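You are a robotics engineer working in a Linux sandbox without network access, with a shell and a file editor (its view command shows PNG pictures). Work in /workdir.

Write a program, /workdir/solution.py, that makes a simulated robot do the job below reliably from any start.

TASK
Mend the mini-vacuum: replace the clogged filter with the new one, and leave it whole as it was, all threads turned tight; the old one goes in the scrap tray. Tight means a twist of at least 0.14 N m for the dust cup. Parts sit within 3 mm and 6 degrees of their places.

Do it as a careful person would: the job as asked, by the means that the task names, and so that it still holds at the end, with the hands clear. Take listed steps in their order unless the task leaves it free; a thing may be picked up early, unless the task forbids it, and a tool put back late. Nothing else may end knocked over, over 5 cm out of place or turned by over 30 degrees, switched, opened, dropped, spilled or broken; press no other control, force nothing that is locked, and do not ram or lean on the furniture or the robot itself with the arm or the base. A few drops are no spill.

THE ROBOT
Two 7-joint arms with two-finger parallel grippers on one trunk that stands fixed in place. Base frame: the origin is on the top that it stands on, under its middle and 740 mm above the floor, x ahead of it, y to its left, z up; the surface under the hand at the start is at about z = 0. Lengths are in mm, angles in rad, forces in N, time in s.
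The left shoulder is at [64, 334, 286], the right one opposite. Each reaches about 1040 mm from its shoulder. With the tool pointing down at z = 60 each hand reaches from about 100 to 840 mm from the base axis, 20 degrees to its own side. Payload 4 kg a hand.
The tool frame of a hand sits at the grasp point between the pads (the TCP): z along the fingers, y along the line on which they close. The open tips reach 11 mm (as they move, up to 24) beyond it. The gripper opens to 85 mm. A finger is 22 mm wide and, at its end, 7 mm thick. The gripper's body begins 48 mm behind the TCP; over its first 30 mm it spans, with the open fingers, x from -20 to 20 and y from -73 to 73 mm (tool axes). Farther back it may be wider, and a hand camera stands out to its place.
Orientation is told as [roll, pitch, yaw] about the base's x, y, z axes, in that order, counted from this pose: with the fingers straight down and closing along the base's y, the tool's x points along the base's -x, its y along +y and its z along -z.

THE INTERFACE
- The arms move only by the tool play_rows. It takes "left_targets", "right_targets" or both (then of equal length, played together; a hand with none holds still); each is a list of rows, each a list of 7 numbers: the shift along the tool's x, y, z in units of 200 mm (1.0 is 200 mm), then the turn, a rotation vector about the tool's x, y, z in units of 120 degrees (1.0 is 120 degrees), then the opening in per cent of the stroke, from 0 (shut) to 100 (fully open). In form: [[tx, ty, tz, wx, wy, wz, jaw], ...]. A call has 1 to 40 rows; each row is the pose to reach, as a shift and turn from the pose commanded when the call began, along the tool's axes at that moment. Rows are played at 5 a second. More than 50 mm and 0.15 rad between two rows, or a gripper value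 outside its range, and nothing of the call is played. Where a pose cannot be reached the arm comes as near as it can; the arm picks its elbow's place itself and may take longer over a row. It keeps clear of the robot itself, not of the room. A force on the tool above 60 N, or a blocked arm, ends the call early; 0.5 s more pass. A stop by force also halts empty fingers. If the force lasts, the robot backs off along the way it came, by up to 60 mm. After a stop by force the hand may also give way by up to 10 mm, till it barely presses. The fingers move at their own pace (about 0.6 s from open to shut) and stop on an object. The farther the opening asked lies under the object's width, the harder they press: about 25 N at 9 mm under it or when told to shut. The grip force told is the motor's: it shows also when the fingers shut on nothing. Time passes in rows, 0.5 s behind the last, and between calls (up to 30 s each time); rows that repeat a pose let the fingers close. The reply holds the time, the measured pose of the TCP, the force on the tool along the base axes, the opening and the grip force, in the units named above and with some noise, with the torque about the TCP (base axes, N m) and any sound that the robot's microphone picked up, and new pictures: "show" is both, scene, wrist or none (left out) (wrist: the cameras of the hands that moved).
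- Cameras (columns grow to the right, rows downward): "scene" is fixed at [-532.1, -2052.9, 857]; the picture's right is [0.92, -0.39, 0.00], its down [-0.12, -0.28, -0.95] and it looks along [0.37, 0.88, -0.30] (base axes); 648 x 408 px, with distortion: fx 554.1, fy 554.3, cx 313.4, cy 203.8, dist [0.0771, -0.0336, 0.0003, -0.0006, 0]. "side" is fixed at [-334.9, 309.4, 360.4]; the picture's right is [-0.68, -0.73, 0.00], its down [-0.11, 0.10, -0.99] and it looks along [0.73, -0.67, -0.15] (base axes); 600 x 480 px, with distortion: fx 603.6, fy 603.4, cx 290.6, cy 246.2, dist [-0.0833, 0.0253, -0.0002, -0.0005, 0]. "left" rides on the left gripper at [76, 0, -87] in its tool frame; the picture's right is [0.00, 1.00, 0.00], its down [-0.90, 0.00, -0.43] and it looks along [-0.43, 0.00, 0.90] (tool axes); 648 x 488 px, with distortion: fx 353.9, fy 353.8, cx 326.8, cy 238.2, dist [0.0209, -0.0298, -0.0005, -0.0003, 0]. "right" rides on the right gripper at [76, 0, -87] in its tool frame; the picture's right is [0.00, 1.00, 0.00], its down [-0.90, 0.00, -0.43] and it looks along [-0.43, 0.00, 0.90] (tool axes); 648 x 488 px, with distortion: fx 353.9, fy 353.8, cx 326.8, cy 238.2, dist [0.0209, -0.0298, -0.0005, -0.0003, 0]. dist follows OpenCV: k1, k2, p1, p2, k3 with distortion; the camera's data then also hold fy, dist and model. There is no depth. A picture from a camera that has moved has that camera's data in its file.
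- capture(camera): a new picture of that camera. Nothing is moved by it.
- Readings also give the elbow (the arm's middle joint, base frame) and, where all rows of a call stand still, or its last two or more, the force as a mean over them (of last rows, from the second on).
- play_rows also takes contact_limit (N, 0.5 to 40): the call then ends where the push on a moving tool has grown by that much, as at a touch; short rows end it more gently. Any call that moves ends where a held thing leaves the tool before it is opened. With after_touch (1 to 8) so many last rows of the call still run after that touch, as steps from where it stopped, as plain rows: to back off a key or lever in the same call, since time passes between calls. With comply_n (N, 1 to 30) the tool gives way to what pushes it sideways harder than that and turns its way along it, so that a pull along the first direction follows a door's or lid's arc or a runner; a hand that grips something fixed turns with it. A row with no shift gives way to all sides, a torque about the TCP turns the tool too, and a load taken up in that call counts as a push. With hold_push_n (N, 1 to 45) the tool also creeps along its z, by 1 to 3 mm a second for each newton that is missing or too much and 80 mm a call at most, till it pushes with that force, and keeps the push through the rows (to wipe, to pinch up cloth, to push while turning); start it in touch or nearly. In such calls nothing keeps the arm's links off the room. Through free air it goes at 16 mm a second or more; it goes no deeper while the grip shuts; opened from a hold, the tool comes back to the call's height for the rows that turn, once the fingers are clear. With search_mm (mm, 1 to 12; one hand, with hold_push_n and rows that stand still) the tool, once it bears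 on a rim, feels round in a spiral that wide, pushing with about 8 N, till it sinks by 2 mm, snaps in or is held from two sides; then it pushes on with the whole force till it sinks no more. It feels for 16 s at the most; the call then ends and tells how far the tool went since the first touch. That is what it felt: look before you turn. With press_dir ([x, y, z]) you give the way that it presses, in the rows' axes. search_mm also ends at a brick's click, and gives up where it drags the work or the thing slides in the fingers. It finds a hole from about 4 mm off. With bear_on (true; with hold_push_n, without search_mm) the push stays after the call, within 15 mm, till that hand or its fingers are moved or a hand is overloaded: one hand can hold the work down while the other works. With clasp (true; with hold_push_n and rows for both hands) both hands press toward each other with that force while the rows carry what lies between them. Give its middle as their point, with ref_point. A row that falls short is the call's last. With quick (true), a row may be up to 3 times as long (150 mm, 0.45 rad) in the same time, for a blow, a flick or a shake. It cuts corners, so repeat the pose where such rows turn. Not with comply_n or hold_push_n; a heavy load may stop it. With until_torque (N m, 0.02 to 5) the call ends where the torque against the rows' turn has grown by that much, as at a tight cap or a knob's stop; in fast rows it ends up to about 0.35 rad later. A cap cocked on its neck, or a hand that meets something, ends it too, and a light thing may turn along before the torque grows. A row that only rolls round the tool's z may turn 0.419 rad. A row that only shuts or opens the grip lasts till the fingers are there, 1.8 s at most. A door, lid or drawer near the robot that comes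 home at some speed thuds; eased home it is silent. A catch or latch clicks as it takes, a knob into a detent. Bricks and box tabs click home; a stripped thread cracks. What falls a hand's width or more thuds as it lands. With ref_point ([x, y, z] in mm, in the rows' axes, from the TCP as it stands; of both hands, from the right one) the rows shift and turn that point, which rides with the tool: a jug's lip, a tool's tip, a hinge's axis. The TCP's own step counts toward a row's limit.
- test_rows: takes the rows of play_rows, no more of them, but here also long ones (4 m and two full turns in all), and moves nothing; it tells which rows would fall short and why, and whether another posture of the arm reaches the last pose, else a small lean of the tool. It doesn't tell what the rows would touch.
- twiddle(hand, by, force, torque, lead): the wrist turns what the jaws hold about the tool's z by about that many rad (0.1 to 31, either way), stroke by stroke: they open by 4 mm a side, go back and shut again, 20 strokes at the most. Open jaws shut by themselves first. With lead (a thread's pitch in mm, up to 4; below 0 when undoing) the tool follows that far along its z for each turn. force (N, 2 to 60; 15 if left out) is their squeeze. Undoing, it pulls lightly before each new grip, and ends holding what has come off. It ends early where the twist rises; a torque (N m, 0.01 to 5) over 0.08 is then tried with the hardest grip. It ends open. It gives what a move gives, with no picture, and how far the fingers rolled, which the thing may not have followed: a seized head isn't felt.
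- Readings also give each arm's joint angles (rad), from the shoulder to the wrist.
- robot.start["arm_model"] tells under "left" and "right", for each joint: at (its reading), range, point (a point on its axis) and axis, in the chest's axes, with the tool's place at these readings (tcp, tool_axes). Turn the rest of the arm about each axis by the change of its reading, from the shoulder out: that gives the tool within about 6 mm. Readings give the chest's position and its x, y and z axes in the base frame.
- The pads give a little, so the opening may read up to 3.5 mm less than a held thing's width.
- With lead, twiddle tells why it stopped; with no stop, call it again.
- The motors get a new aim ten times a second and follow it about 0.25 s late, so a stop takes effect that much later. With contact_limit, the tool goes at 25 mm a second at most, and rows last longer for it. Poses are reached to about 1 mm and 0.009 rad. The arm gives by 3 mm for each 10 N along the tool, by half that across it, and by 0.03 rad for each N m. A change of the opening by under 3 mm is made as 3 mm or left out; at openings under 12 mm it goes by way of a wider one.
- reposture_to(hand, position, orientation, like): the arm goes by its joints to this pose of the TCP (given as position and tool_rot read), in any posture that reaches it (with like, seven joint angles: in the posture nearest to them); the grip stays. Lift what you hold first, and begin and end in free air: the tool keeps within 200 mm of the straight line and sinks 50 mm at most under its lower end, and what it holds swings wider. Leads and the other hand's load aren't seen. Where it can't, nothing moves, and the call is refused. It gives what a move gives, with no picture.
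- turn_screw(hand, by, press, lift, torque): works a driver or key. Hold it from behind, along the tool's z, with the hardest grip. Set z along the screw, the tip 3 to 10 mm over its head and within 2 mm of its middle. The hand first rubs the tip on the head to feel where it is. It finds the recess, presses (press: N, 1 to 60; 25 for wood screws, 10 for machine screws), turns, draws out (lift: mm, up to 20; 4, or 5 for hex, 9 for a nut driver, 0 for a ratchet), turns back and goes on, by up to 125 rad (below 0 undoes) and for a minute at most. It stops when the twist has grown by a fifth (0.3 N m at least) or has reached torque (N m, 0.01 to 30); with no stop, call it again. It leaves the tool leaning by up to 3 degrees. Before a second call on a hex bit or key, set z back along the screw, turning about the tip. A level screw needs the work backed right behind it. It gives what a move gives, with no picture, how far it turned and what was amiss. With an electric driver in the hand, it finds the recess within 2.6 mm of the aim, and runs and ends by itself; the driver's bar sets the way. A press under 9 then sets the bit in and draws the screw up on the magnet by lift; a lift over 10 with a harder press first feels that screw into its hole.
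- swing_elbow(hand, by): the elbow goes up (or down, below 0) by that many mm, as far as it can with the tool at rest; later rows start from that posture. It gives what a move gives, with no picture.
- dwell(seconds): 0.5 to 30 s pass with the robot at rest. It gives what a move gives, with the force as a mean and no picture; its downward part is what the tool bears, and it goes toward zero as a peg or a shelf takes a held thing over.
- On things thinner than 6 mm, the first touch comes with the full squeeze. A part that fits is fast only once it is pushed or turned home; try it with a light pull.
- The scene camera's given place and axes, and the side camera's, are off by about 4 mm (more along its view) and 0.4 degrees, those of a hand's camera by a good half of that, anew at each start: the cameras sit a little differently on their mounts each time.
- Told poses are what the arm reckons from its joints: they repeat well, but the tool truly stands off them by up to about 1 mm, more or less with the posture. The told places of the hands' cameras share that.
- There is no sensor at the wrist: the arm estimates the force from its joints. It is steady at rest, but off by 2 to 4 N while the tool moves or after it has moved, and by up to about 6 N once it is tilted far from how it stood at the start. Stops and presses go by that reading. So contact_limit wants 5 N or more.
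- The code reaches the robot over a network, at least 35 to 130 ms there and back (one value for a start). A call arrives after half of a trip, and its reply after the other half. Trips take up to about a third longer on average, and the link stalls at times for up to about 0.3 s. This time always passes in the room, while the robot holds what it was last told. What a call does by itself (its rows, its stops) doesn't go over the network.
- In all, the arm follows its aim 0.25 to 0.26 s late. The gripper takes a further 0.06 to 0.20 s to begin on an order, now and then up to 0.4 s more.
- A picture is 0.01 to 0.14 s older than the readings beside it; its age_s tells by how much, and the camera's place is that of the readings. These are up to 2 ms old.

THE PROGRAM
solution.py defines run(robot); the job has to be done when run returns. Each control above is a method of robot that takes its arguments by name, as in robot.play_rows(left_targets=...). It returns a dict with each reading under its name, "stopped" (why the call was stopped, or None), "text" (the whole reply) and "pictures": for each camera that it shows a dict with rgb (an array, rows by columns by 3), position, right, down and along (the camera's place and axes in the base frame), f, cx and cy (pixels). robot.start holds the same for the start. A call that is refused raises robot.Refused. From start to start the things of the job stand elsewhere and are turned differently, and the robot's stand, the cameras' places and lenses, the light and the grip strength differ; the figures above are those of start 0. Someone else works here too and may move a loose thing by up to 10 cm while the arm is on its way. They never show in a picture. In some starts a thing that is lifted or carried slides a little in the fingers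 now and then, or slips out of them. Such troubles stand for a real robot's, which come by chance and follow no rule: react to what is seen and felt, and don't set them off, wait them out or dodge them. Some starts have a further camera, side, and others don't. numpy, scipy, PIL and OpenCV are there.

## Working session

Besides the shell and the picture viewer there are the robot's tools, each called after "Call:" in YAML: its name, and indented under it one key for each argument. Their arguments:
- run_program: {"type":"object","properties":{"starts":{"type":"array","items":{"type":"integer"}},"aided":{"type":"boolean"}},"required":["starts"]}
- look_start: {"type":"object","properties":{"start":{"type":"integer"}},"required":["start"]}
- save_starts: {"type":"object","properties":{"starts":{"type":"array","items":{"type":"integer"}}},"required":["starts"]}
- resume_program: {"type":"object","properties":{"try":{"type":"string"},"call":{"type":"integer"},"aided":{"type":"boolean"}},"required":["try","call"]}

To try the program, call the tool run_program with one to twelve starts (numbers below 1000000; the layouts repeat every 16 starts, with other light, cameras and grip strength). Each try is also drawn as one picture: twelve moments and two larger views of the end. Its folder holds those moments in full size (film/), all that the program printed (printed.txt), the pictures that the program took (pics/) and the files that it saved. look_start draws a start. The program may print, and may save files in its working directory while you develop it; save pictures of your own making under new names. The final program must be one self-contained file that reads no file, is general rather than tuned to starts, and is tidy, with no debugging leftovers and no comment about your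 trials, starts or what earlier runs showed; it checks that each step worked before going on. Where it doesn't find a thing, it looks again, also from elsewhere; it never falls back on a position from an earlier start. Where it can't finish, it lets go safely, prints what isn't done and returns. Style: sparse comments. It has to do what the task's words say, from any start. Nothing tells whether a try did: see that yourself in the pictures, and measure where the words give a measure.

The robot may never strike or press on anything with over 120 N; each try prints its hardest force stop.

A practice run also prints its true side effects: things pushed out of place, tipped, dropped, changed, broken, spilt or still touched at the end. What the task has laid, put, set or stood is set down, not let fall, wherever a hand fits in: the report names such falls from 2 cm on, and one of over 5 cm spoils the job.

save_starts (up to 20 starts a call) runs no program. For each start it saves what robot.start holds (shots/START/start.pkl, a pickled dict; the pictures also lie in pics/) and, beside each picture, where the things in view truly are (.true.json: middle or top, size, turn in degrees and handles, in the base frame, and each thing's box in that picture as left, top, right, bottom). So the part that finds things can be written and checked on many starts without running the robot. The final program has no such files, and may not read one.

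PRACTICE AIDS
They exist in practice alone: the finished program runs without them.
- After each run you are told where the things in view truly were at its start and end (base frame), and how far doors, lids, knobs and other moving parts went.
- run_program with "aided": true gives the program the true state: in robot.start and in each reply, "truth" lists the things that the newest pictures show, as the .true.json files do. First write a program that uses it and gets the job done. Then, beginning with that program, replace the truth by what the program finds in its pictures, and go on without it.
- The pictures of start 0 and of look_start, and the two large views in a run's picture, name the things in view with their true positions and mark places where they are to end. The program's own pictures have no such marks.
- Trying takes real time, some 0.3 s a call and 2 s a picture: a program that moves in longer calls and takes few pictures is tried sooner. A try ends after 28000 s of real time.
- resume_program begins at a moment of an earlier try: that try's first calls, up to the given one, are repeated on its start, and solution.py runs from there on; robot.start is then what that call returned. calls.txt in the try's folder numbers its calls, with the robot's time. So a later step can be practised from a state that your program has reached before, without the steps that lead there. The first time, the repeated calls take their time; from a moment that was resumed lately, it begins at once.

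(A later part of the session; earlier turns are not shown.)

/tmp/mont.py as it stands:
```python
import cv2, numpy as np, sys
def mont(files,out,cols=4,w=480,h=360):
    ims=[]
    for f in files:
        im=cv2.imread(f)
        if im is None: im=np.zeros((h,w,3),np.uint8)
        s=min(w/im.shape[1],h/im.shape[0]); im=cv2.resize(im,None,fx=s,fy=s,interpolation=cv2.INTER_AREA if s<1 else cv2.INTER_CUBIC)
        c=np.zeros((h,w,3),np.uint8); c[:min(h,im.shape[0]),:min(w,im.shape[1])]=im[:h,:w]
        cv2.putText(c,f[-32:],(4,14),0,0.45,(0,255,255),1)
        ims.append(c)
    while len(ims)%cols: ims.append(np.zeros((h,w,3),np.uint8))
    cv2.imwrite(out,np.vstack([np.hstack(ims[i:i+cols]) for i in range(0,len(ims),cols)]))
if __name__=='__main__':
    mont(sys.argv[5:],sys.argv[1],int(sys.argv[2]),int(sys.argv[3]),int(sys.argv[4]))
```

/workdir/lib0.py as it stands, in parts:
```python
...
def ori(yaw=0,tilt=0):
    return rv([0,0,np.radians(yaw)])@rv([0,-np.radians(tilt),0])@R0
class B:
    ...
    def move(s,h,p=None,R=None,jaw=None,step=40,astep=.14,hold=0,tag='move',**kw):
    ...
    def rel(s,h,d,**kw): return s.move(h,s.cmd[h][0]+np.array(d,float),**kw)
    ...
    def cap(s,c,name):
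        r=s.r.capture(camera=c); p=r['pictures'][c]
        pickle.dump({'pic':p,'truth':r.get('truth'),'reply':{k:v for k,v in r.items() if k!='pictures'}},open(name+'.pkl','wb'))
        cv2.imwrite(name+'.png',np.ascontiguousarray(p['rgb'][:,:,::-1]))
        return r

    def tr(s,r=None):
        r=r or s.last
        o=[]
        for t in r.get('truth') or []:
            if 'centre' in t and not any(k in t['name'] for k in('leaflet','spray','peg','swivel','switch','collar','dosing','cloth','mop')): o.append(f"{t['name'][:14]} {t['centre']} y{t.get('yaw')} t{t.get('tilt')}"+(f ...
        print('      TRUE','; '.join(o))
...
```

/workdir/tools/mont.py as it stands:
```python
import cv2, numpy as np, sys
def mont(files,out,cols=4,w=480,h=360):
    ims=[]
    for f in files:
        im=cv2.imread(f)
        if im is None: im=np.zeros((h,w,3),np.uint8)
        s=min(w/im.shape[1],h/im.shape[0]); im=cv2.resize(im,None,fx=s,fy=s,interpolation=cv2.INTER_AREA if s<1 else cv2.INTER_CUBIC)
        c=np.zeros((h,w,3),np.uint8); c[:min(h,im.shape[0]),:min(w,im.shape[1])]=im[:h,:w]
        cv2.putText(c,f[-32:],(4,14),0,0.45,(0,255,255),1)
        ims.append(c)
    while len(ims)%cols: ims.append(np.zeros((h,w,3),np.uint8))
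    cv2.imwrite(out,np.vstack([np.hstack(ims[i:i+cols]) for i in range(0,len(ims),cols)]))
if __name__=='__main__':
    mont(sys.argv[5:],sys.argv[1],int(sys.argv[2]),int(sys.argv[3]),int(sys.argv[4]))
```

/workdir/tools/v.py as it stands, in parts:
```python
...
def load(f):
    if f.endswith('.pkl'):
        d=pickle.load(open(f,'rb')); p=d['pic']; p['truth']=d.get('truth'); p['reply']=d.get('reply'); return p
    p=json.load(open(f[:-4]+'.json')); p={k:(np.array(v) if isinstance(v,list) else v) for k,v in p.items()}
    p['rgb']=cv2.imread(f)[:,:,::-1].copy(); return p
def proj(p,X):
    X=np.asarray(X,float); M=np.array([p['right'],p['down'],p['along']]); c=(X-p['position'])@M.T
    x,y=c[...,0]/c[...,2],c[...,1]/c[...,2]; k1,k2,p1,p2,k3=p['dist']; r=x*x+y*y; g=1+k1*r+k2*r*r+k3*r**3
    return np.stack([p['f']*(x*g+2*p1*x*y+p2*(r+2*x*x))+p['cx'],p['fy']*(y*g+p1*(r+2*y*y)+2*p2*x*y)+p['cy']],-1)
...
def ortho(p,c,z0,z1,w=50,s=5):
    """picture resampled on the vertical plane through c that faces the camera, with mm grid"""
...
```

View /workdir/view/z.png

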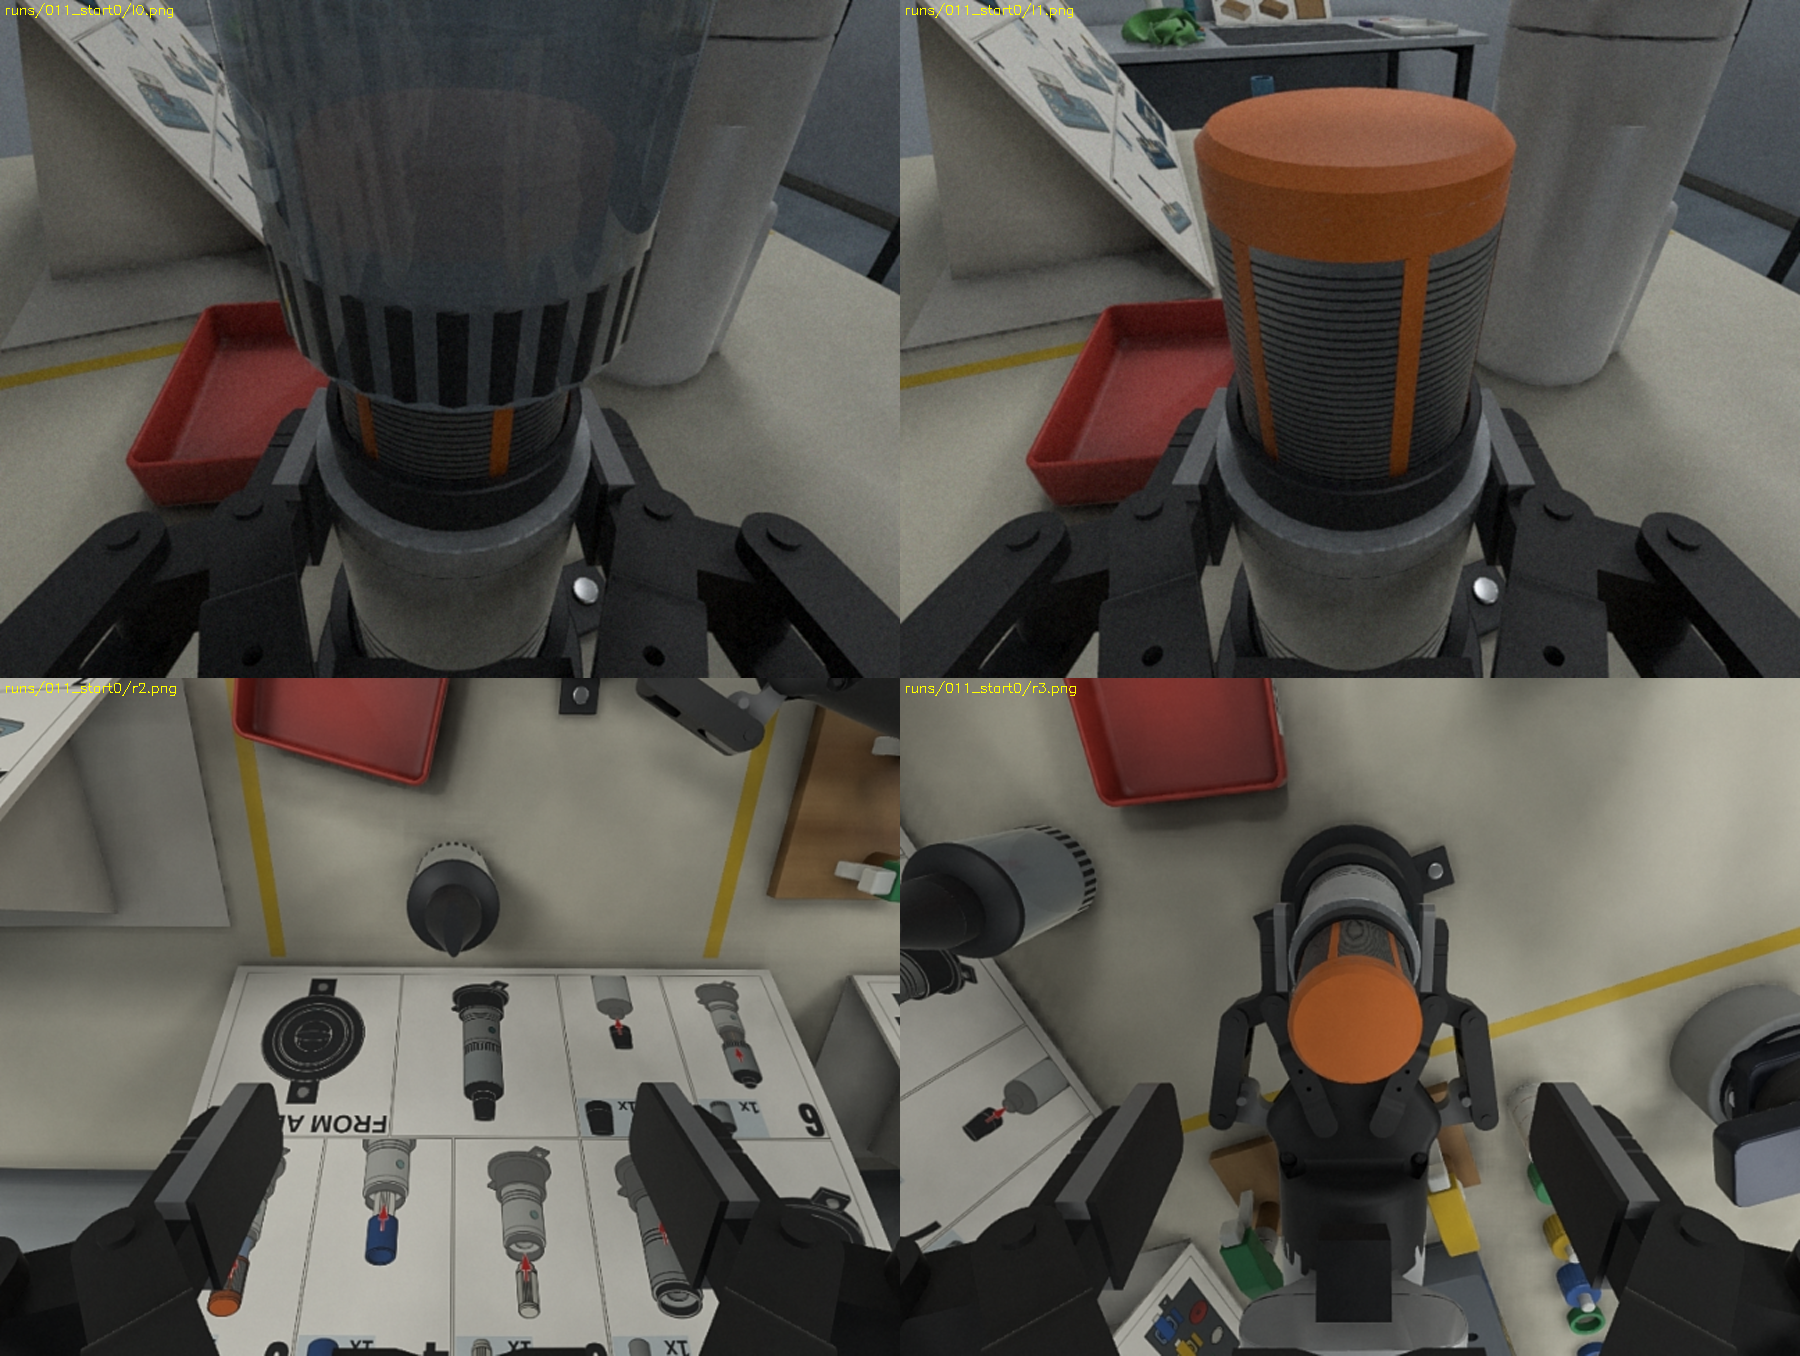

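```bash
cd /workdir
cat > ex.py <<'E'
def run(robot):
    b=B(robot)
    b.jaw={'left':0,'right':100}
    C=np.array([229.2,-200,0])
    b.move('right',C+[0,0,165],jaw=60,step=20,hold=2)
    b.move('right',jaw=0,hold=6); b.tr(b.cap('left','l0'))
    for k in range(4): b.rel('right',[0,0,2],hold=2)
    b.tr(b.cap('left','l1'))
    b.rel('right',[0,0,70],step=15,hold=2); b.tr(b.cap('left','l2'))
    b.move('right',[400,-190,243],ori(70,0))
    b.move('right',[400,-190,60],step=30); b.cap('right','r0')
    b.move('right',[400,-190,40],step=2,contact_limit=5); b.tr(b.cap('right','r1'))
    b.move('right',jaw=60,hold=4)
    b.rel('right',[0,0,200]); b.tr(b.cap('right','r2'))
    b.move('right',C+[0,0,230]); b.tr(b.cap('right','r3'))
E
cat lib0.py ex.py > solution.py
```

```text
(no output)
```

Call:
resume_program:
  try: "011_start0"
  call: 35
  aided: true

```text
start 0: the program ran to its end; ended at 131 s after 20 calls; force stops 0; side effects: sv motor is still touched; picture: runs/012_start0/film.png
truly, at the start (base frame, mm): vacuum motor unit middle [230.0, -200.0, 69.0], turned -90.0 degrees; new filter middle [144.0, -363.0, 30.0], turned -21.0 degrees; dust cup middle [230.0, -200.0, 168.0], turned -90.0 degrees; crevice nozzle middle [230.0, -200.0, 227.0], turned -90.0 degrees; scrap top [274.0, -344.0, 4.0], turned -104.0 degrees; light switch rocker middle [685.0, -650.0, 453.0], turned to 7.0 degrees (shut -7.0, open 7.0); mophead leaflet middle [339.0, -660.0, 133.0], turned -90.0 degrees; green spray head middle [385.0, 9.0, 56.0], turned -90.0 degrees; blue spray head middle [310.0, 9.0, 56.0], turned -90.0 degrees; scrap tray middle [274.0, -344.0, 15.0], turned -104.0 degrees; yellow spray head middle [235.0, 9.0, 56.0], turned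 -90.0 degrees; vacuum leaflet middle [563.0, -239.0, 133.0], turned -90.0 degrees; peg board middle [310.0, 5.0, 26.0], turned -90.0 degrees; swivel post middle [120.0, -450.0, 28.0], turned 0.0 degrees
truly, at the end (base frame, mm): vacuum motor unit middle [229.0, -200.0, 69.0], turned -91.0 degrees; new filter middle [144.0, -363.0, 30.0], turned -21.0 degrees; foam sleeve middle [229.0, -200.0, 140.0], turned -91.0 degrees; mesh shroud middle [401.0, -191.0, 30.0], turned -91.0 degrees; dust cup middle [401.0, -280.0, 50.0], turned -179.0 degrees; crevice nozzle middle [401.0, -280.0, 109.0], turned -179.0 degrees; clogged filter middle [229.0, -200.0, 140.0], turned -91.0 degrees; scrap top [274.0, -344.0, 4.0], turned -104.0 degrees; scrap tray middle [274.0, -344.0, 15.0], turned -104.0 degrees; yellow spray head middle [235.0, 9.0, 56.0], turned -90.0 degrees; dosing cup middle [155.0, -5.0, 28.0], turned -90.0 degrees; blue spray head middle [310.0, 9.0, 56.0], turned -90.0 degrees; peg board middle [310.0, 5.0, 26.0], turned -90.0 degrees; green spray head middle [385.0, 9.0, 56.0], turned -90.0 degrees; swivel post middle [120.0, -450.0, 28.0], turned 0.0 degrees; cloth gripper middle [40.0, -450.0, 8.0], turned -90.0 degrees
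truly, parts that move: light switch rocker turns from -7 (shut) to 7 (open) degrees: 7 at the start, 7 to 7 on the way, 7 at the end
      TRUE vacuum motor u [229.0, -200.0, 69.0] y-91.0 t0; new filter [144.0, -363.0, 30.0] y-21.0 t0; foam sleeve [229.0, -200.0, 140.0] y-91.0 t0 [36.0, 36.0, 44.0]; mesh shroud [230.0, -200.0, 226.0] y-91.0 t0; dust cup [401.0, -280.0, 50.0] y-179.0 t0; crevice nozzle [401.0, -280.0, 109.0] y-179.0 t0; clogged filter [229.0, -200.0, 140.0] y-91.0 t0 [26.0, 26.0, 60.0]; scrap tray [274.0, -344.0, 15.0] y-104.0 t0
[move] t=120.4 p=[400.7, -190.4, 242.9] r=[0.002, 0.003, 1.221] F=[0.6, 0.8, 1.7] T=[-0.19, 0.08, -0.13] o=42.8 ff=24.8 q7=2.962
[move] t=122.6 p=[401.2, -190.7, 60.2] r=[0.0, 0.002, 1.221] F=[-1.2, 1.8, 1.5] T=[-0.48, -0.02, -0.11] o=42.8 ff=25.1 q7=2.763
[move] t=125.2 p=[400.9, -190.5, 47.0] r=[0.0, 0.002, 1.221] F=[-0.6, 1.2, 1.3] T=[-0.37, 0.04, -0.09] o=42.8 ff=24.9 q7=2.742
       ["stopped in row 9 (right hand): the force on the tool changed by as much as was asked; the commanded pose now lies on the row's line, as far along as the tool got"]
      TRUE vacuum motor u [229.0, -200.0, 69.0] y-91.0 t0; new filter [144.0, -363.0, 30.0] y-21.0 t0; foam sleeve [229.0, -200.0, 140.0] y-91.0 t0; mesh shroud [401.0, -191.0, 30.0] y-91.0 t0; dust cup [401.0, -280.0, 50.0] y-179.0 t0; crevice nozzle [401.0, -280.0, 109.0] y-179.0 t0; clogged filter [229.0, -200.0, 140.0] y-91.0 t0; scrap tray [274.0, -344.0, 15.0] y-104.0 t0
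[move] t=127.1 p=[400.9, -190.5, 47.0] r=[0.0, 0.002, 1.221] F=[-0.4, 1.5, 0.8] T=[-0.39, 0.06, -0.09] o=60.8 ff=0.2 q7=2.742
[move] t=128.7 p=[400.4, -190.6, 247.1] r=[-0.002, 0.0, 1.222] F=[0.0, 1.7, 0.9] T=[-0.32, 0.11, -0.01] o=60.8 ff=0.0 q7=2.972
      TRUE vacuum motor u [229.0, -200.0, 69.0] y-91.0 t0; new filter [144.0, -363.0, 30.0] y-21.0 t0; foam sleeve [229.0, -200.0, 140.0] y-91.0 t0; mesh shroud [401.0, -191.0, 30.0] y-91.0 t0; dust cup [401.0, -280.0, 50.0] y-179.0 t0; crevice nozzle [401.0, -280.0, 109.0] y-179.0 t0; clogged filter [229.0, -200.0, 140.0] y-91.0 t0; scrap tray [274.0, -344.0, 15.0] y-104.0 t0
[move] t=130.5 p=[229.4, -200.1, 229.5] r=[-0.007, 0.002, 1.222] F=[-1.1, 2.5, -0.5] T=[-0.42, -0.05, 0.04] o=60.8 ff=0.0 q7=2.608
      TRUE vacuum motor u [229.0, -200.0, 69.0] y-91.0 t0; new filter [144.0, -363.0, 30.0] y-21.0 t0; foam sleeve [229.0, -200.0, 140.0] y-91.0 t0; mesh shroud [401.0, -191.0, 30.0] y-91.0 t0; dust cup [401.0, -280.0, 50.0] y-179.0 t0; crevice nozzle [401.0, -280.0, 109.0] y-179.0 t0; clogged filter [229.0, -200.0, 140.0] y-91.0 t0; scrap tray [274.0, -344.0, 15.0] y-104.0 t0
```

```bash
cd /workdir && grep -v TRUE runs/012_start0/printed.txt | head -8 | cut -c1-150; python3 tools/mont.py view/z.png 2 800 602 runs/012_start0/{l1,l2,r2,r3}.png
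```

```text
[move] t=109.1 p=[229.9, -199.7, 164.9] r=[0.0, -0.002, 1.222] F=[0.2, 0.1, 1.6] T=[-0.04, 0.06, 0.03] o=60.0 ff=0.1 q7=2.641
[move] t=111.5 p=[229.9, -199.7, 164.9] r=[0.0, -0.002, 1.222] F=[0.0, 0.1, 1.9] T=[-0.05, 0.05, 0.02] o=42.8 ff=25.0 q7=2.641
[move] t=112.8 p=[229.9, -199.8, 167.6] r=[0.0, -0.002, 1.222] F=[-0.4, -1.1, 1.2] T=[0.03, -0.01, 0.06] o=42.8 ff=25.0 q7=2.644
[move] t=114.0 p=[229.7, -199.7, 169.0] r=[0.0, -0.002, 1.222] F=[-0.7, -0.3, 0.0] T=[0.02, -0.04, -0.05] o=42.8 ff=24.6 q7=2.648
[move] t=115.3 p=[229.6, -199.8, 170.9] r=[0.0, -0.002, 1.222] F=[-0.5, -0.6, 0.4] T=[-0.06, -0.04, -0.08] o=42.8 ff=24.3 q7=2.651
[move] t=116.5 p=[229.6, -199.8, 172.7] r=[0.0, -0.002, 1.222] F=[0.0, 0.4, 1.7] T=[-0.16, 0.08, -0.12] o=42.8 ff=24.7 q7=2.655
[move] t=118.6 p=[230.1, -199.8, 243.2] r=[0.0, -0.002, 1.222] F=[0.3, 1.2, 1.4] T=[-0.21, 0.12, -0.04] o=42.8 ff=24.6 q7=2.747
[move] t=120.4 p=[400.7, -190.4, 242.9] r=[0.002, 0.003, 1.221] F=[0.6, 0.8, 1.7] T=[-0.19, 0.08, -0.13] o=42.8 ff=24.8 q7=2.962
```

View /workdir/view/z.png

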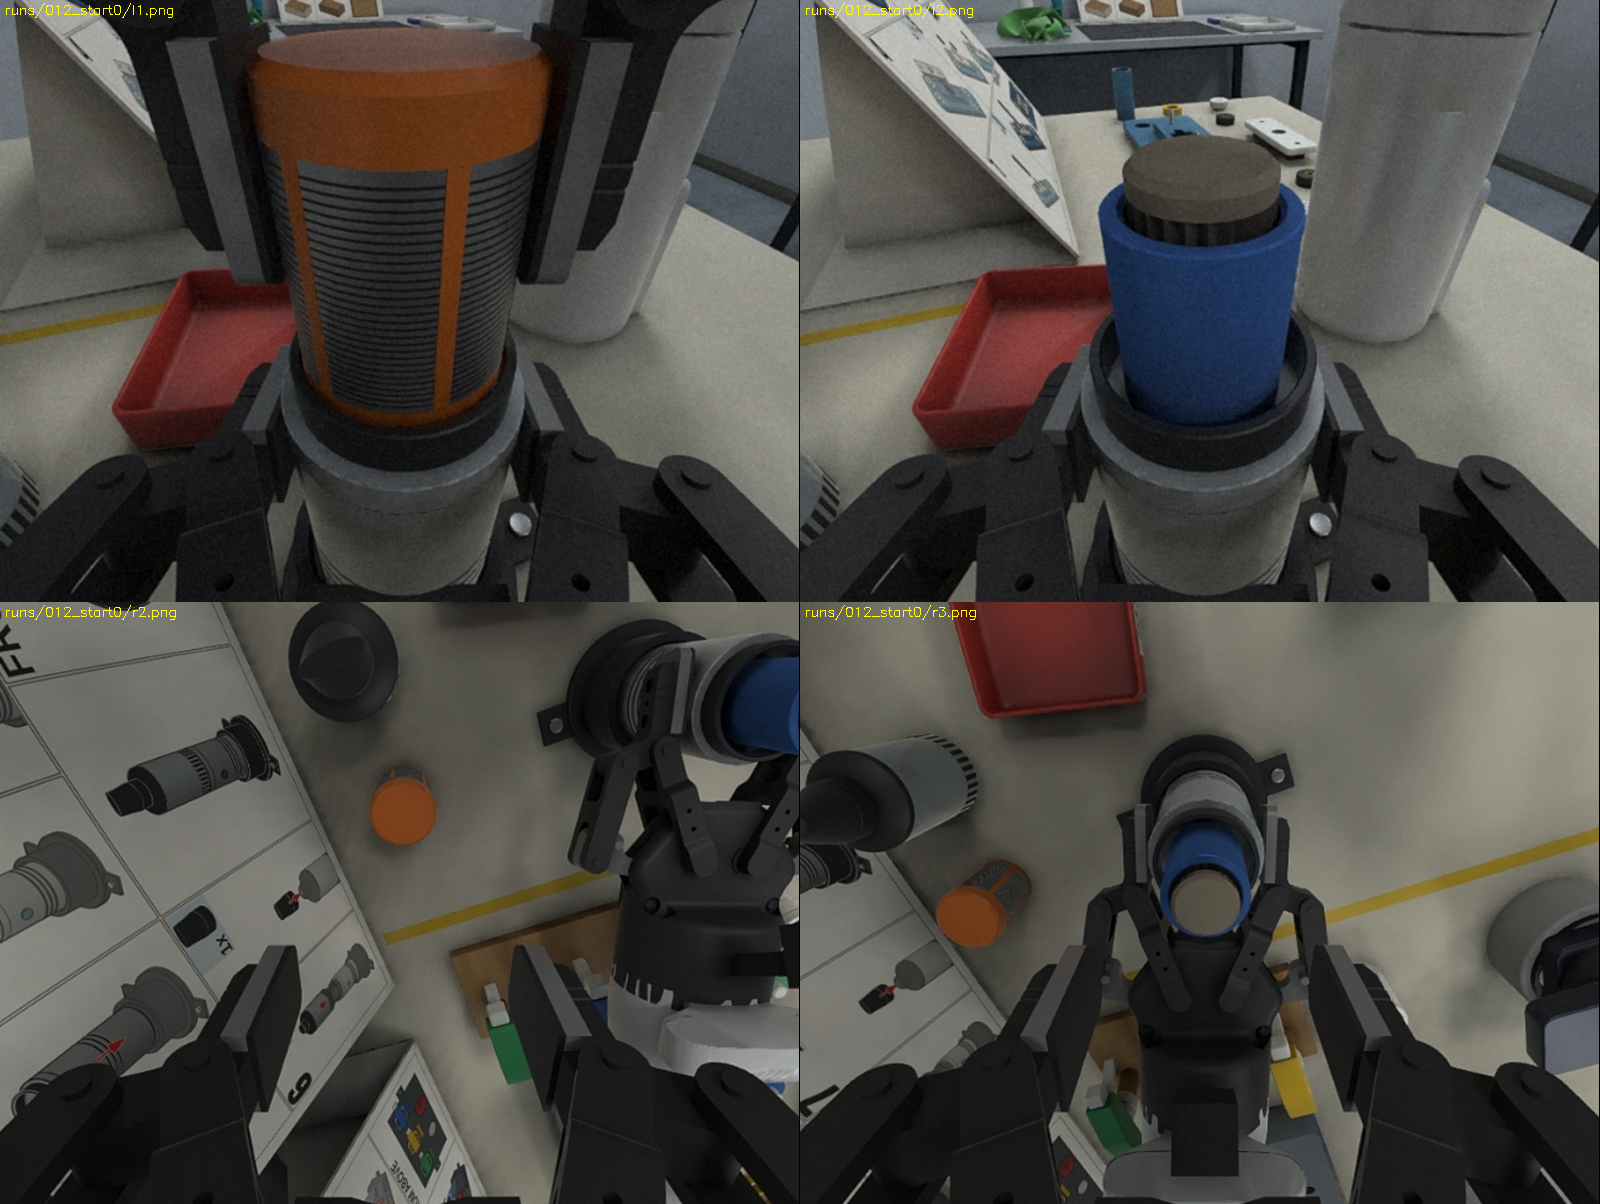

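```bash
cd /workdir
cat > ex.py <<'E'
def run(robot):
    b=B(robot)
    b.jaw={'left':0,'right':70}
    C=np.array([229.2,-200,0])
    b.move('right',C+[0,0,158],jaw=55,step=20,hold=2)
    b.move('right',jaw=0,hold=6); b.tr(b.cap('left','l0'))
    for k in range(2): b.rel('right',[0,0,3],hold=2)
    b.rel('right',[0,0,60],step=15,hold=2); b.tr(b.cap('left','l1'))
    b.move('right',[330,-210,243],ori(10,0))
    b.move('right',[330,-210,60],step=30)
    b.move('right',[330,-210,30],step=2,contact_limit=5)
    b.move('right',jaw=50,hold=4)
    b.rel('right',[0,0,200]); b.tr(b.cap('right','r2'))
    b.move('right',C+[0,0,230],ori(70,0))
    b.move('right',C+[0,0,160],step=20,hold=2)
    b.move('right',jaw=0,hold=6)
    for k in range(6): b.rel('right',[0,0,2],hold=2)
    b.tr(b.cap('left','l2'))
    b.rel('right',[0,0,20],step=15,hold=2); b.tr(b.cap('left','l3'))
    b.rel('right',[0,0,40],step=15,hold=2); b.tr(b.cap('left','l4'))
E
python3 - <<'E'
s=open('/workdir/lib0.py').read()
s=s.replace("('leaflet','spray'","('leaflet','nozzle','tray','spray'")
open('/workdir/lib0.py','w').write(s)
E
cat lib0.py ex.py > solution.py
```

```text
(no output)
```

Call:
resume_program:
  try: "012_start0"
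  call: 55
  aided: true

```text
start 0: the program ran to its end; ended at 166 s after 27 calls; force stops 0; side effects: sv motor is still touched; sv clogged is still touched; picture: runs/013_start0/film.png
truly, at the start (base frame, mm): vacuum motor unit middle [230.0, -200.0, 69.0], turned -90.0 degrees; new filter middle [144.0, -363.0, 30.0], turned -21.0 degrees; dust cup middle [230.0, -200.0, 168.0], turned -90.0 degrees; crevice nozzle middle [230.0, -200.0, 227.0], turned -90.0 degrees; scrap top [274.0, -344.0, 4.0], turned -104.0 degrees; light switch rocker middle [685.0, -650.0, 453.0], turned to 7.0 degrees (shut -7.0, open 7.0); mophead leaflet middle [339.0, -660.0, 133.0], turned -90.0 degrees; green spray head middle [385.0, 9.0, 56.0], turned -90.0 degrees; blue spray head middle [310.0, 9.0, 56.0], turned -90.0 degrees; scrap tray middle [274.0, -344.0, 15.0], turned -104.0 degrees; yellow spray head middle [235.0, 9.0, 56.0], turned -90.0 degrees; vacuum leaflet middle [563.0, -239.0, 133.0], turned -90.0 degrees; peg board middle [310.0, 5.0, 26.0], turned -90.0 degrees; swivel post middle [120.0, -450.0, 28.0], turned 0.0 degrees
truly, at the end (base frame, mm): vacuum motor unit middle [229.0, -199.0, 69.0], turned -89.0 degrees; new filter middle [144.0, -363.0, 30.0], turned -21.0 degrees; foam sleeve middle [332.0, -210.0, 22.0], turned -158.0 degrees; mesh shroud middle [401.0, -191.0, 30.0], turned -91.0 degrees; dust cup middle [401.0, -280.0, 50.0], turned -179.0 degrees; crevice nozzle middle [401.0, -280.0, 109.0], turned -179.0 degrees; clogged filter middle [229.0, -199.0, 213.0], turned -91.0 degrees; scrap top [274.0, -344.0, 4.0], turned -104.0 degrees; scrap tray middle [274.0, -344.0, 15.0], turned -104.0 degrees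; yellow spray head middle [235.0, 9.0, 56.0], turned -90.0 degrees; dosing cup middle [155.0, -5.0, 28.0], turned -90.0 degrees; blue spray head middle [310.0, 9.0, 56.0], turned -90.0 degrees; peg board middle [310.0, 5.0, 26.0], turned -90.0 degrees; green spray head middle [385.0, 9.0, 56.0], turned -90.0 degrees; swivel post middle [120.0, -450.0, 28.0], turned 0.0 degrees; green screw collar middle [155.0, 70.0, 18.0], turned -90.0 degrees
truly, parts that move: light switch rocker turns from -7 (shut) to 7 (open) degrees: 7 at the start, 7 to 7 on the way, 7 at the end
 30.0] y-21.0 t0; foam sleeve [332.0, -210.0, 22.0] y-158.0 t0; mesh shroud [401.0, -191.0, 30.0] y-91.0 t0; dust cup [401.0, -280.0, 50.0] y-179.0 t0; clogged filter [228.0, -198.0, 141.0] y-90.0 t1
[move] t=150.7 p=[228.8, -199.8, 229.1] r=[-0.007, -0.002, 1.222] F=[-0.2, 1.7, 2.4] T=[-0.31, 0.07, 0.05] o=50.0 ff=0.0 q7=2.634
[move] t=152.6 p=[229.1, -199.7, 159.7] r=[-0.007, -0.002, 1.222] F=[0.5, 1.8, 1.2] T=[-0.3, 0.03, -0.19] o=50.0 ff=0.0 q7=2.519
[move] t=155.0 p=[228.8, -199.6, 159.7] r=[-0.003, -0.002, 1.222] F=[-1.2, 2.2, 1.6] T=[-0.17, 0.12, -0.14] o=26.0 ff=25.1 q7=2.52
[move] t=156.2 p=[228.6, -199.6, 161.7] r=[-0.005, -0.002, 1.222] F=[-0.9, 2.0, 0.8] T=[-0.21, 0.02, -0.17] o=26.0 ff=24.1 q7=2.522
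[move] t=157.4 p=[228.5, -199.4, 163.7] r=[-0.005, -0.002, 1.222] F=[-0.1, 2.9, 0.4] T=[-0.52, 0.01, -0.09] o=26.0 ff=24.8 q7=2.532
[move] t=158.6 p=[228.8, -199.4, 165.8] r=[-0.005, -0.002, 1.222] F=[-0.6, 0.5, -0.5] T=[0.04, 0.02, -0.07] o=26.0 ff=24.5 q7=2.538
[move] t=159.8 p=[228.9, -199.4, 167.9] r=[-0.007, -0.002, 1.222] F=[-0.1, 0.7, -0.7] T=[-0.12, -0.01, -0.08] o=26.0 ff=25.3 q7=2.541
[move] t=161.0 p=[229.1, -199.5, 169.6] r=[-0.007, -0.002, 1.222] F=[-0.1, 1.4, -0.2] T=[-0.26, 0.0, -0.04] o=26.0 ff=25.1 q7=2.545
[move] t=162.2 p=[228.9, -199.5, 171.4] r=[-0.007, -0.002, 1.222] F=[0.8, 1.0, 0.8] T=[-0.24, 0.26, -0.09] o=26.0 ff=24.8 q7=2.548
      TRUE vacuum motor u [229.0, -199.0, 69.0] y-89.0 t1; new filter [144.0, -363.0, 30.0] y-21.0 t0; foam sleeve [332.0, -210.0, 22.0] y-158.0 t0; mesh shroud [401.0, -191.0, 30.0] y-91.0 t0; dust cup [401.0, -280.0, 50.0] y-179.0 t0; clogged filter [229.0, -199.0, 153.0] y-91.0 t0
[move] t=163.8 p=[228.7, -199.8, 191.7] r=[-0.007, -0.002, 1.222] F=[0.4, 1.4, -0.2] T=[-0.27, 0.26, -0.07] o=26.0 ff=24.6 q7=2.58
      TRUE vacuum motor u [229.0, -199.0, 69.0] y-89.0 t1; new filter [144.0, -363.0, 30.0] y-21.0 t0; foam sleeve [332.0, -210.0, 22.0] y-158.0 t0; mesh shroud [401.0, -191.0, 30.0] y-91.0 t0; dust cup [401.0, -280.0, 50.0] y-179.0 t0; clogged filter [229.0, -199.0, 173.0] y-91.0 t0
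[move] t=165.6 p=[228.7, -199.9, 231.7] r=[-0.007, -0.002, 1.222] F=[0.1, 2.2, 2.0] T=[-0.56, 0.14, -0.05] o=26.0 ff=24.9 q7=2.637
      TRUE vacuum motor u [229.0, -199.0, 69.0] y-89.0 t1; new filter [144.0, -363.0, 30.0] y-21.0 t0; foam sleeve [332.0, -210.0, 22.0] y-158.0 t0; mesh shroud [401.0, -191.0, 30.0] y-91.0 t0; dust cup [401.0, -280.0, 50.0] y-179.0 t0; clogged filter [229.0, -199.0, 213.0] y-91.0 t0
```

```bash
cd /workdir && head -17 runs/013_start0/printed.txt | sed 's/new filter[^;]*;//; s/dust cup[^;]*;//; s/mesh shroud[^;]*;//' | cut -c1-170; python3 tools/mont.py view/z.png 3 640 482 runs/013_start0/{l0,l1,r2,l2,l3,l4}.png
```

```text
[move] t=132.4 p=[228.9, -199.3, 158.0] r=[-0.002, 0.002, 1.222] F=[-1.1, 1.6, 1.1] T=[-0.36, 0.03, -0.08] o=54.8 ff=0.1 q7=2.503
[move] t=134.8 p=[228.9, -199.3, 158.0] r=[-0.002, 0.002, 1.222] F=[-1.0, 1.6, 1.1] T=[-0.35, 0.04, -0.07] o=34.8 ff=25.1 q7=2.501
      TRUE vacuum motor u [229.0, -200.0, 69.0] y-91.0 t0 [56.0, 56.0, 121.0];  foam sleeve [229.0, -200.0, 140.0] y-91.0 t0 [36.0, 36.0, 44.0];   clogged filter [229.0, 
[move] t=136.2 p=[229.0, -199.2, 161.2] r=[-0.002, 0.002, 1.222] F=[-0.4, 1.4, 0.4] T=[-0.31, 0.2, -0.18] o=34.8 ff=24.4 q7=2.508
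[move] t=137.4 p=[228.9, -199.4, 163.7] r=[-0.002, 0.002, 1.222] F=[-0.7, 1.6, 1.0] T=[-0.36, 0.02, -0.23] o=34.8 ff=24.8 q7=2.513
[move] t=139.2 p=[228.5, -199.1, 223.9] r=[-0.002, 0.002, 1.222] F=[-0.3, 2.1, -0.2] T=[-0.35, 0.15, -0.11] o=34.8 ff=24.8 q7=2.601
      TRUE vacuum motor u [229.0, -200.0, 69.0] y-91.0 t0;  foam sleeve [229.0, -200.0, 206.0] y-91.0 t0;   clogged filter [229.0, -200.0, 140.0] y-91.0 t0
[move] t=141.6 p=[330.3, -209.7, 243.0] r=[0.005, 0.0, 0.173] F=[-1.5, 1.7, 2.1] T=[-0.42, 0.02, -0.02] o=34.8 ff=25.2 q7=2.124
[move] t=143.6 p=[333.5, -211.6, 62.5] r=[0.033, 0.012, 0.154] F=[10.5, -8.1, 13.7] T=[0.91, 0.83, -0.58] o=34.8 ff=24.7 q7=1.773
[move] t=144.8 p=[334.0, -211.8, 61.1] r=[0.035, 0.016, 0.156] F=[-1.0, 1.6, 1.3] T=[-0.32, -0.18, -0.08] o=34.8 ff=24.5 q7=1.78
       ["stopped in row 3 (right hand): the force on the tool changed by as much as was asked (hand on the other arm); the commanded pose now lies on the row's line, as f
[move] t=146.6 p=[334.6, -211.6, 60.7] r=[0.038, 0.016, 0.153] F=[-0.3, -0.3, 1.4] T=[-0.19, -0.14, -0.19] o=50.0 ff=0.0 q7=1.784
[move] t=148.4 p=[332.9, -210.3, 261.4] r=[0.033, 0.011, 0.157] F=[0.2, 1.8, -0.9] T=[-0.38, 0.23, -0.13] o=50.0 ff=0.1 q7=2.18
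      TRUE vacuum motor u [229.0, -199.0, 69.0] y-89.0 t1;  foam sleeve [332.0, -210.0, 22.0] y-158.0 t0;   clogged filter [228.0, -198.0, 141.0] y-90.0 t1
[move] t=150.7 p=[228.8, -199.8, 229.1] r=[-0.007, -0.002, 1.222] F=[-0.2, 1.7, 2.4] T=[-0.31, 0.07, 0.05] o=50.0 ff=0.0 q7=2.634
[move] t=152.6 p=[229.1, -199.7, 159.7] r=[-0.007, -0.002, 1.222] F=[0.5, 1.8, 1.2] T=[-0.3, 0.03, -0.19] o=50.0 ff=0.0 q7=2.519
[move] t=155.0 p=[228.8, -199.6, 159.7] r=[-0.003, -0.002, 1.222] F=[-1.2, 2.2, 1.6] T=[-0.17, 0.12, -0.14] o=26.0 ff=25.1 q7=2.52
```

View /workdir/view/z.png

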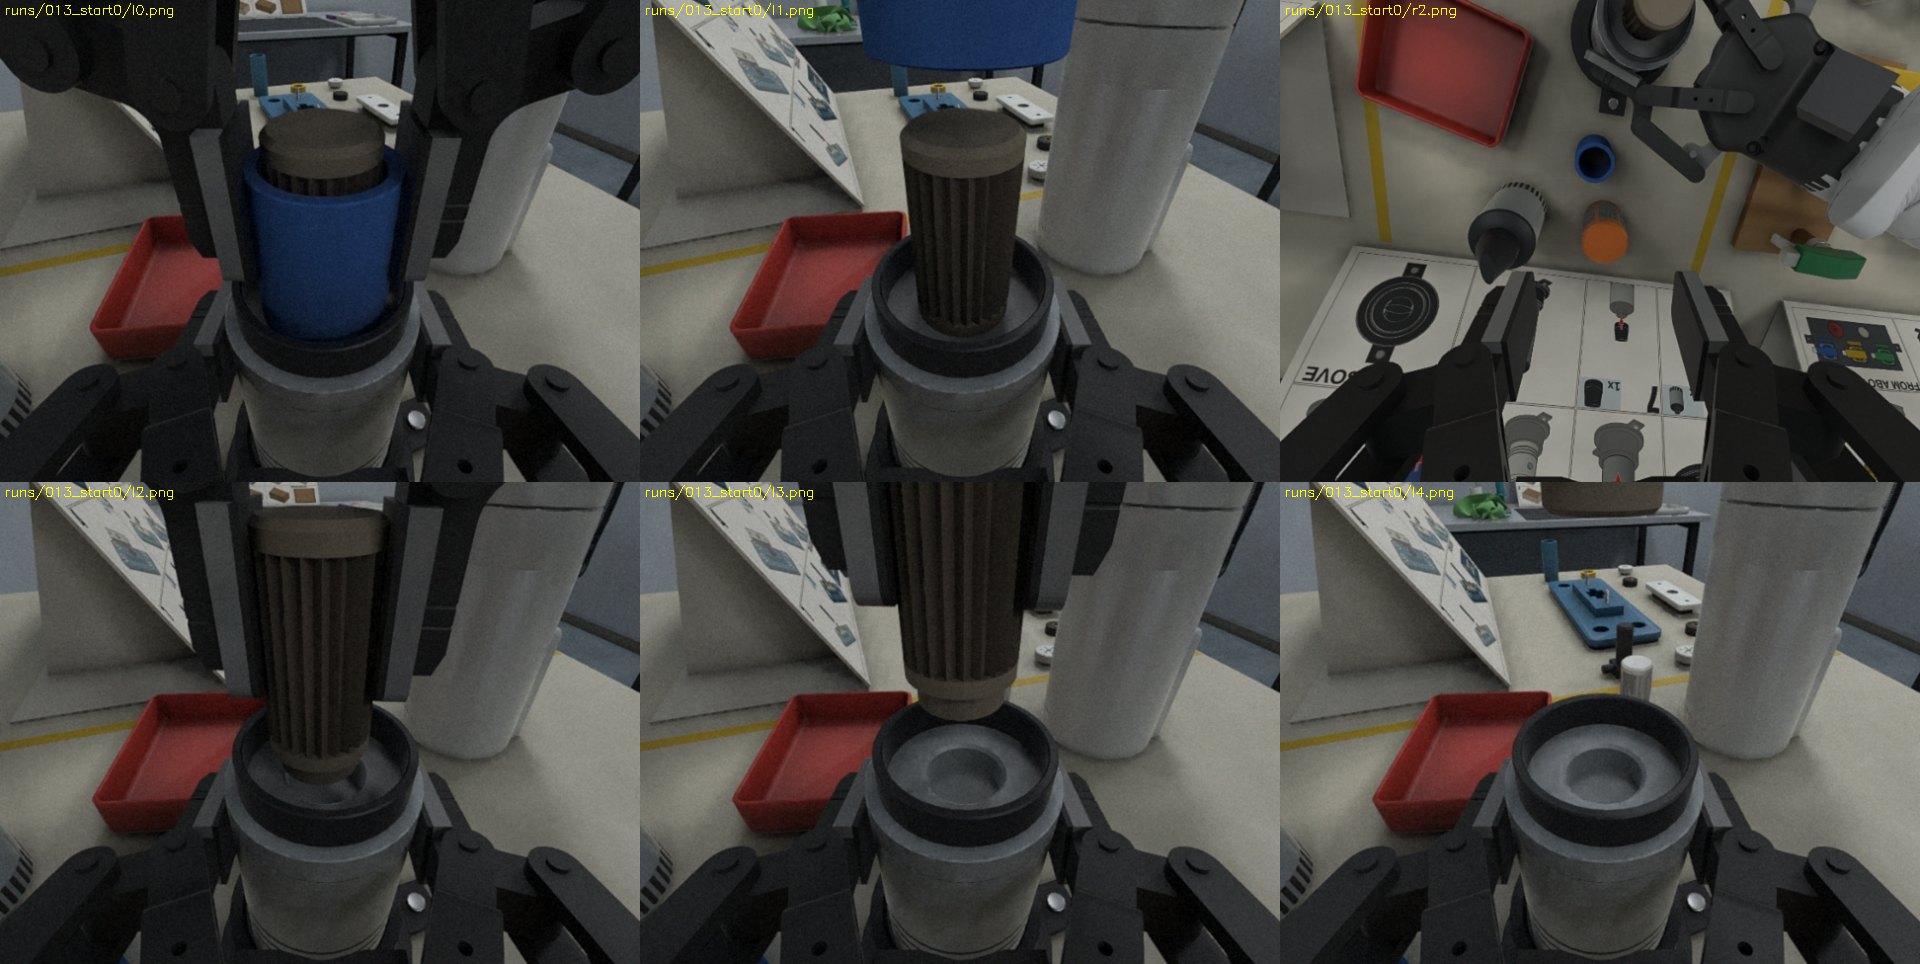

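```bash
cd /workdir
cat > /tmp/a.py <<'E'
import sys; sys.path.insert(0,'tools')
from v import *
def top(p,c,z,w=32,s=10):
    d=np.array([c[0],c[1],0.])-p['position']; d[2]=0; d/=np.linalg.norm(d); e=np.array([d[1],-d[0],0])
    u=np.arange(-w,w,1/s)
    X=np.array([c[0],c[1],z])+u[None,:,None]*e-u[:,None,None]*d
    m=proj(p,X).astype(np.float32); im=cv2.remap(p['rgb'][:,:,::-1].copy(),m[...,0],m[...,1],cv2.INTER_CUBIC)
    im=np.clip(255*(im/200.)**.65,0,255).astype(np.uint8)
    for uu in range(-30,31,5):
        x=int((uu+w)*s)
        for y in range(0,im.shape[0],10): im[y,x]=(0,255,255); im[x,y]=(0,255,255)
        cv2.putText(im,str(uu),(x-8,12),0,.4,(0,255,255),1)
    return im
c=(229,-199.3)
A=[top(load('runs/013_start0/l4.pkl'),c,118),top(load('runs/013_start0/l4.pkl'),c,129),top(load('runs/012_start0/l2.pkl'),(229,-200),162)]
B=[ortho(load('runs/013_start0/l3.pkl'),c,126,190,w=32,s=10),ortho(load('runs/011_start0/l0.pkl'),(229,-200),100,164,w=32,s=10),ortho(load('runs/012_start0/l1.pkl'),(229,-200),126,190,w=32,s=10)]
cv2.imwrite('view/z.png',np.vstack([np.hstack(A),np.hstack(B)]))
E
python3 /tmp/a.py
```

```text
(no output)
```

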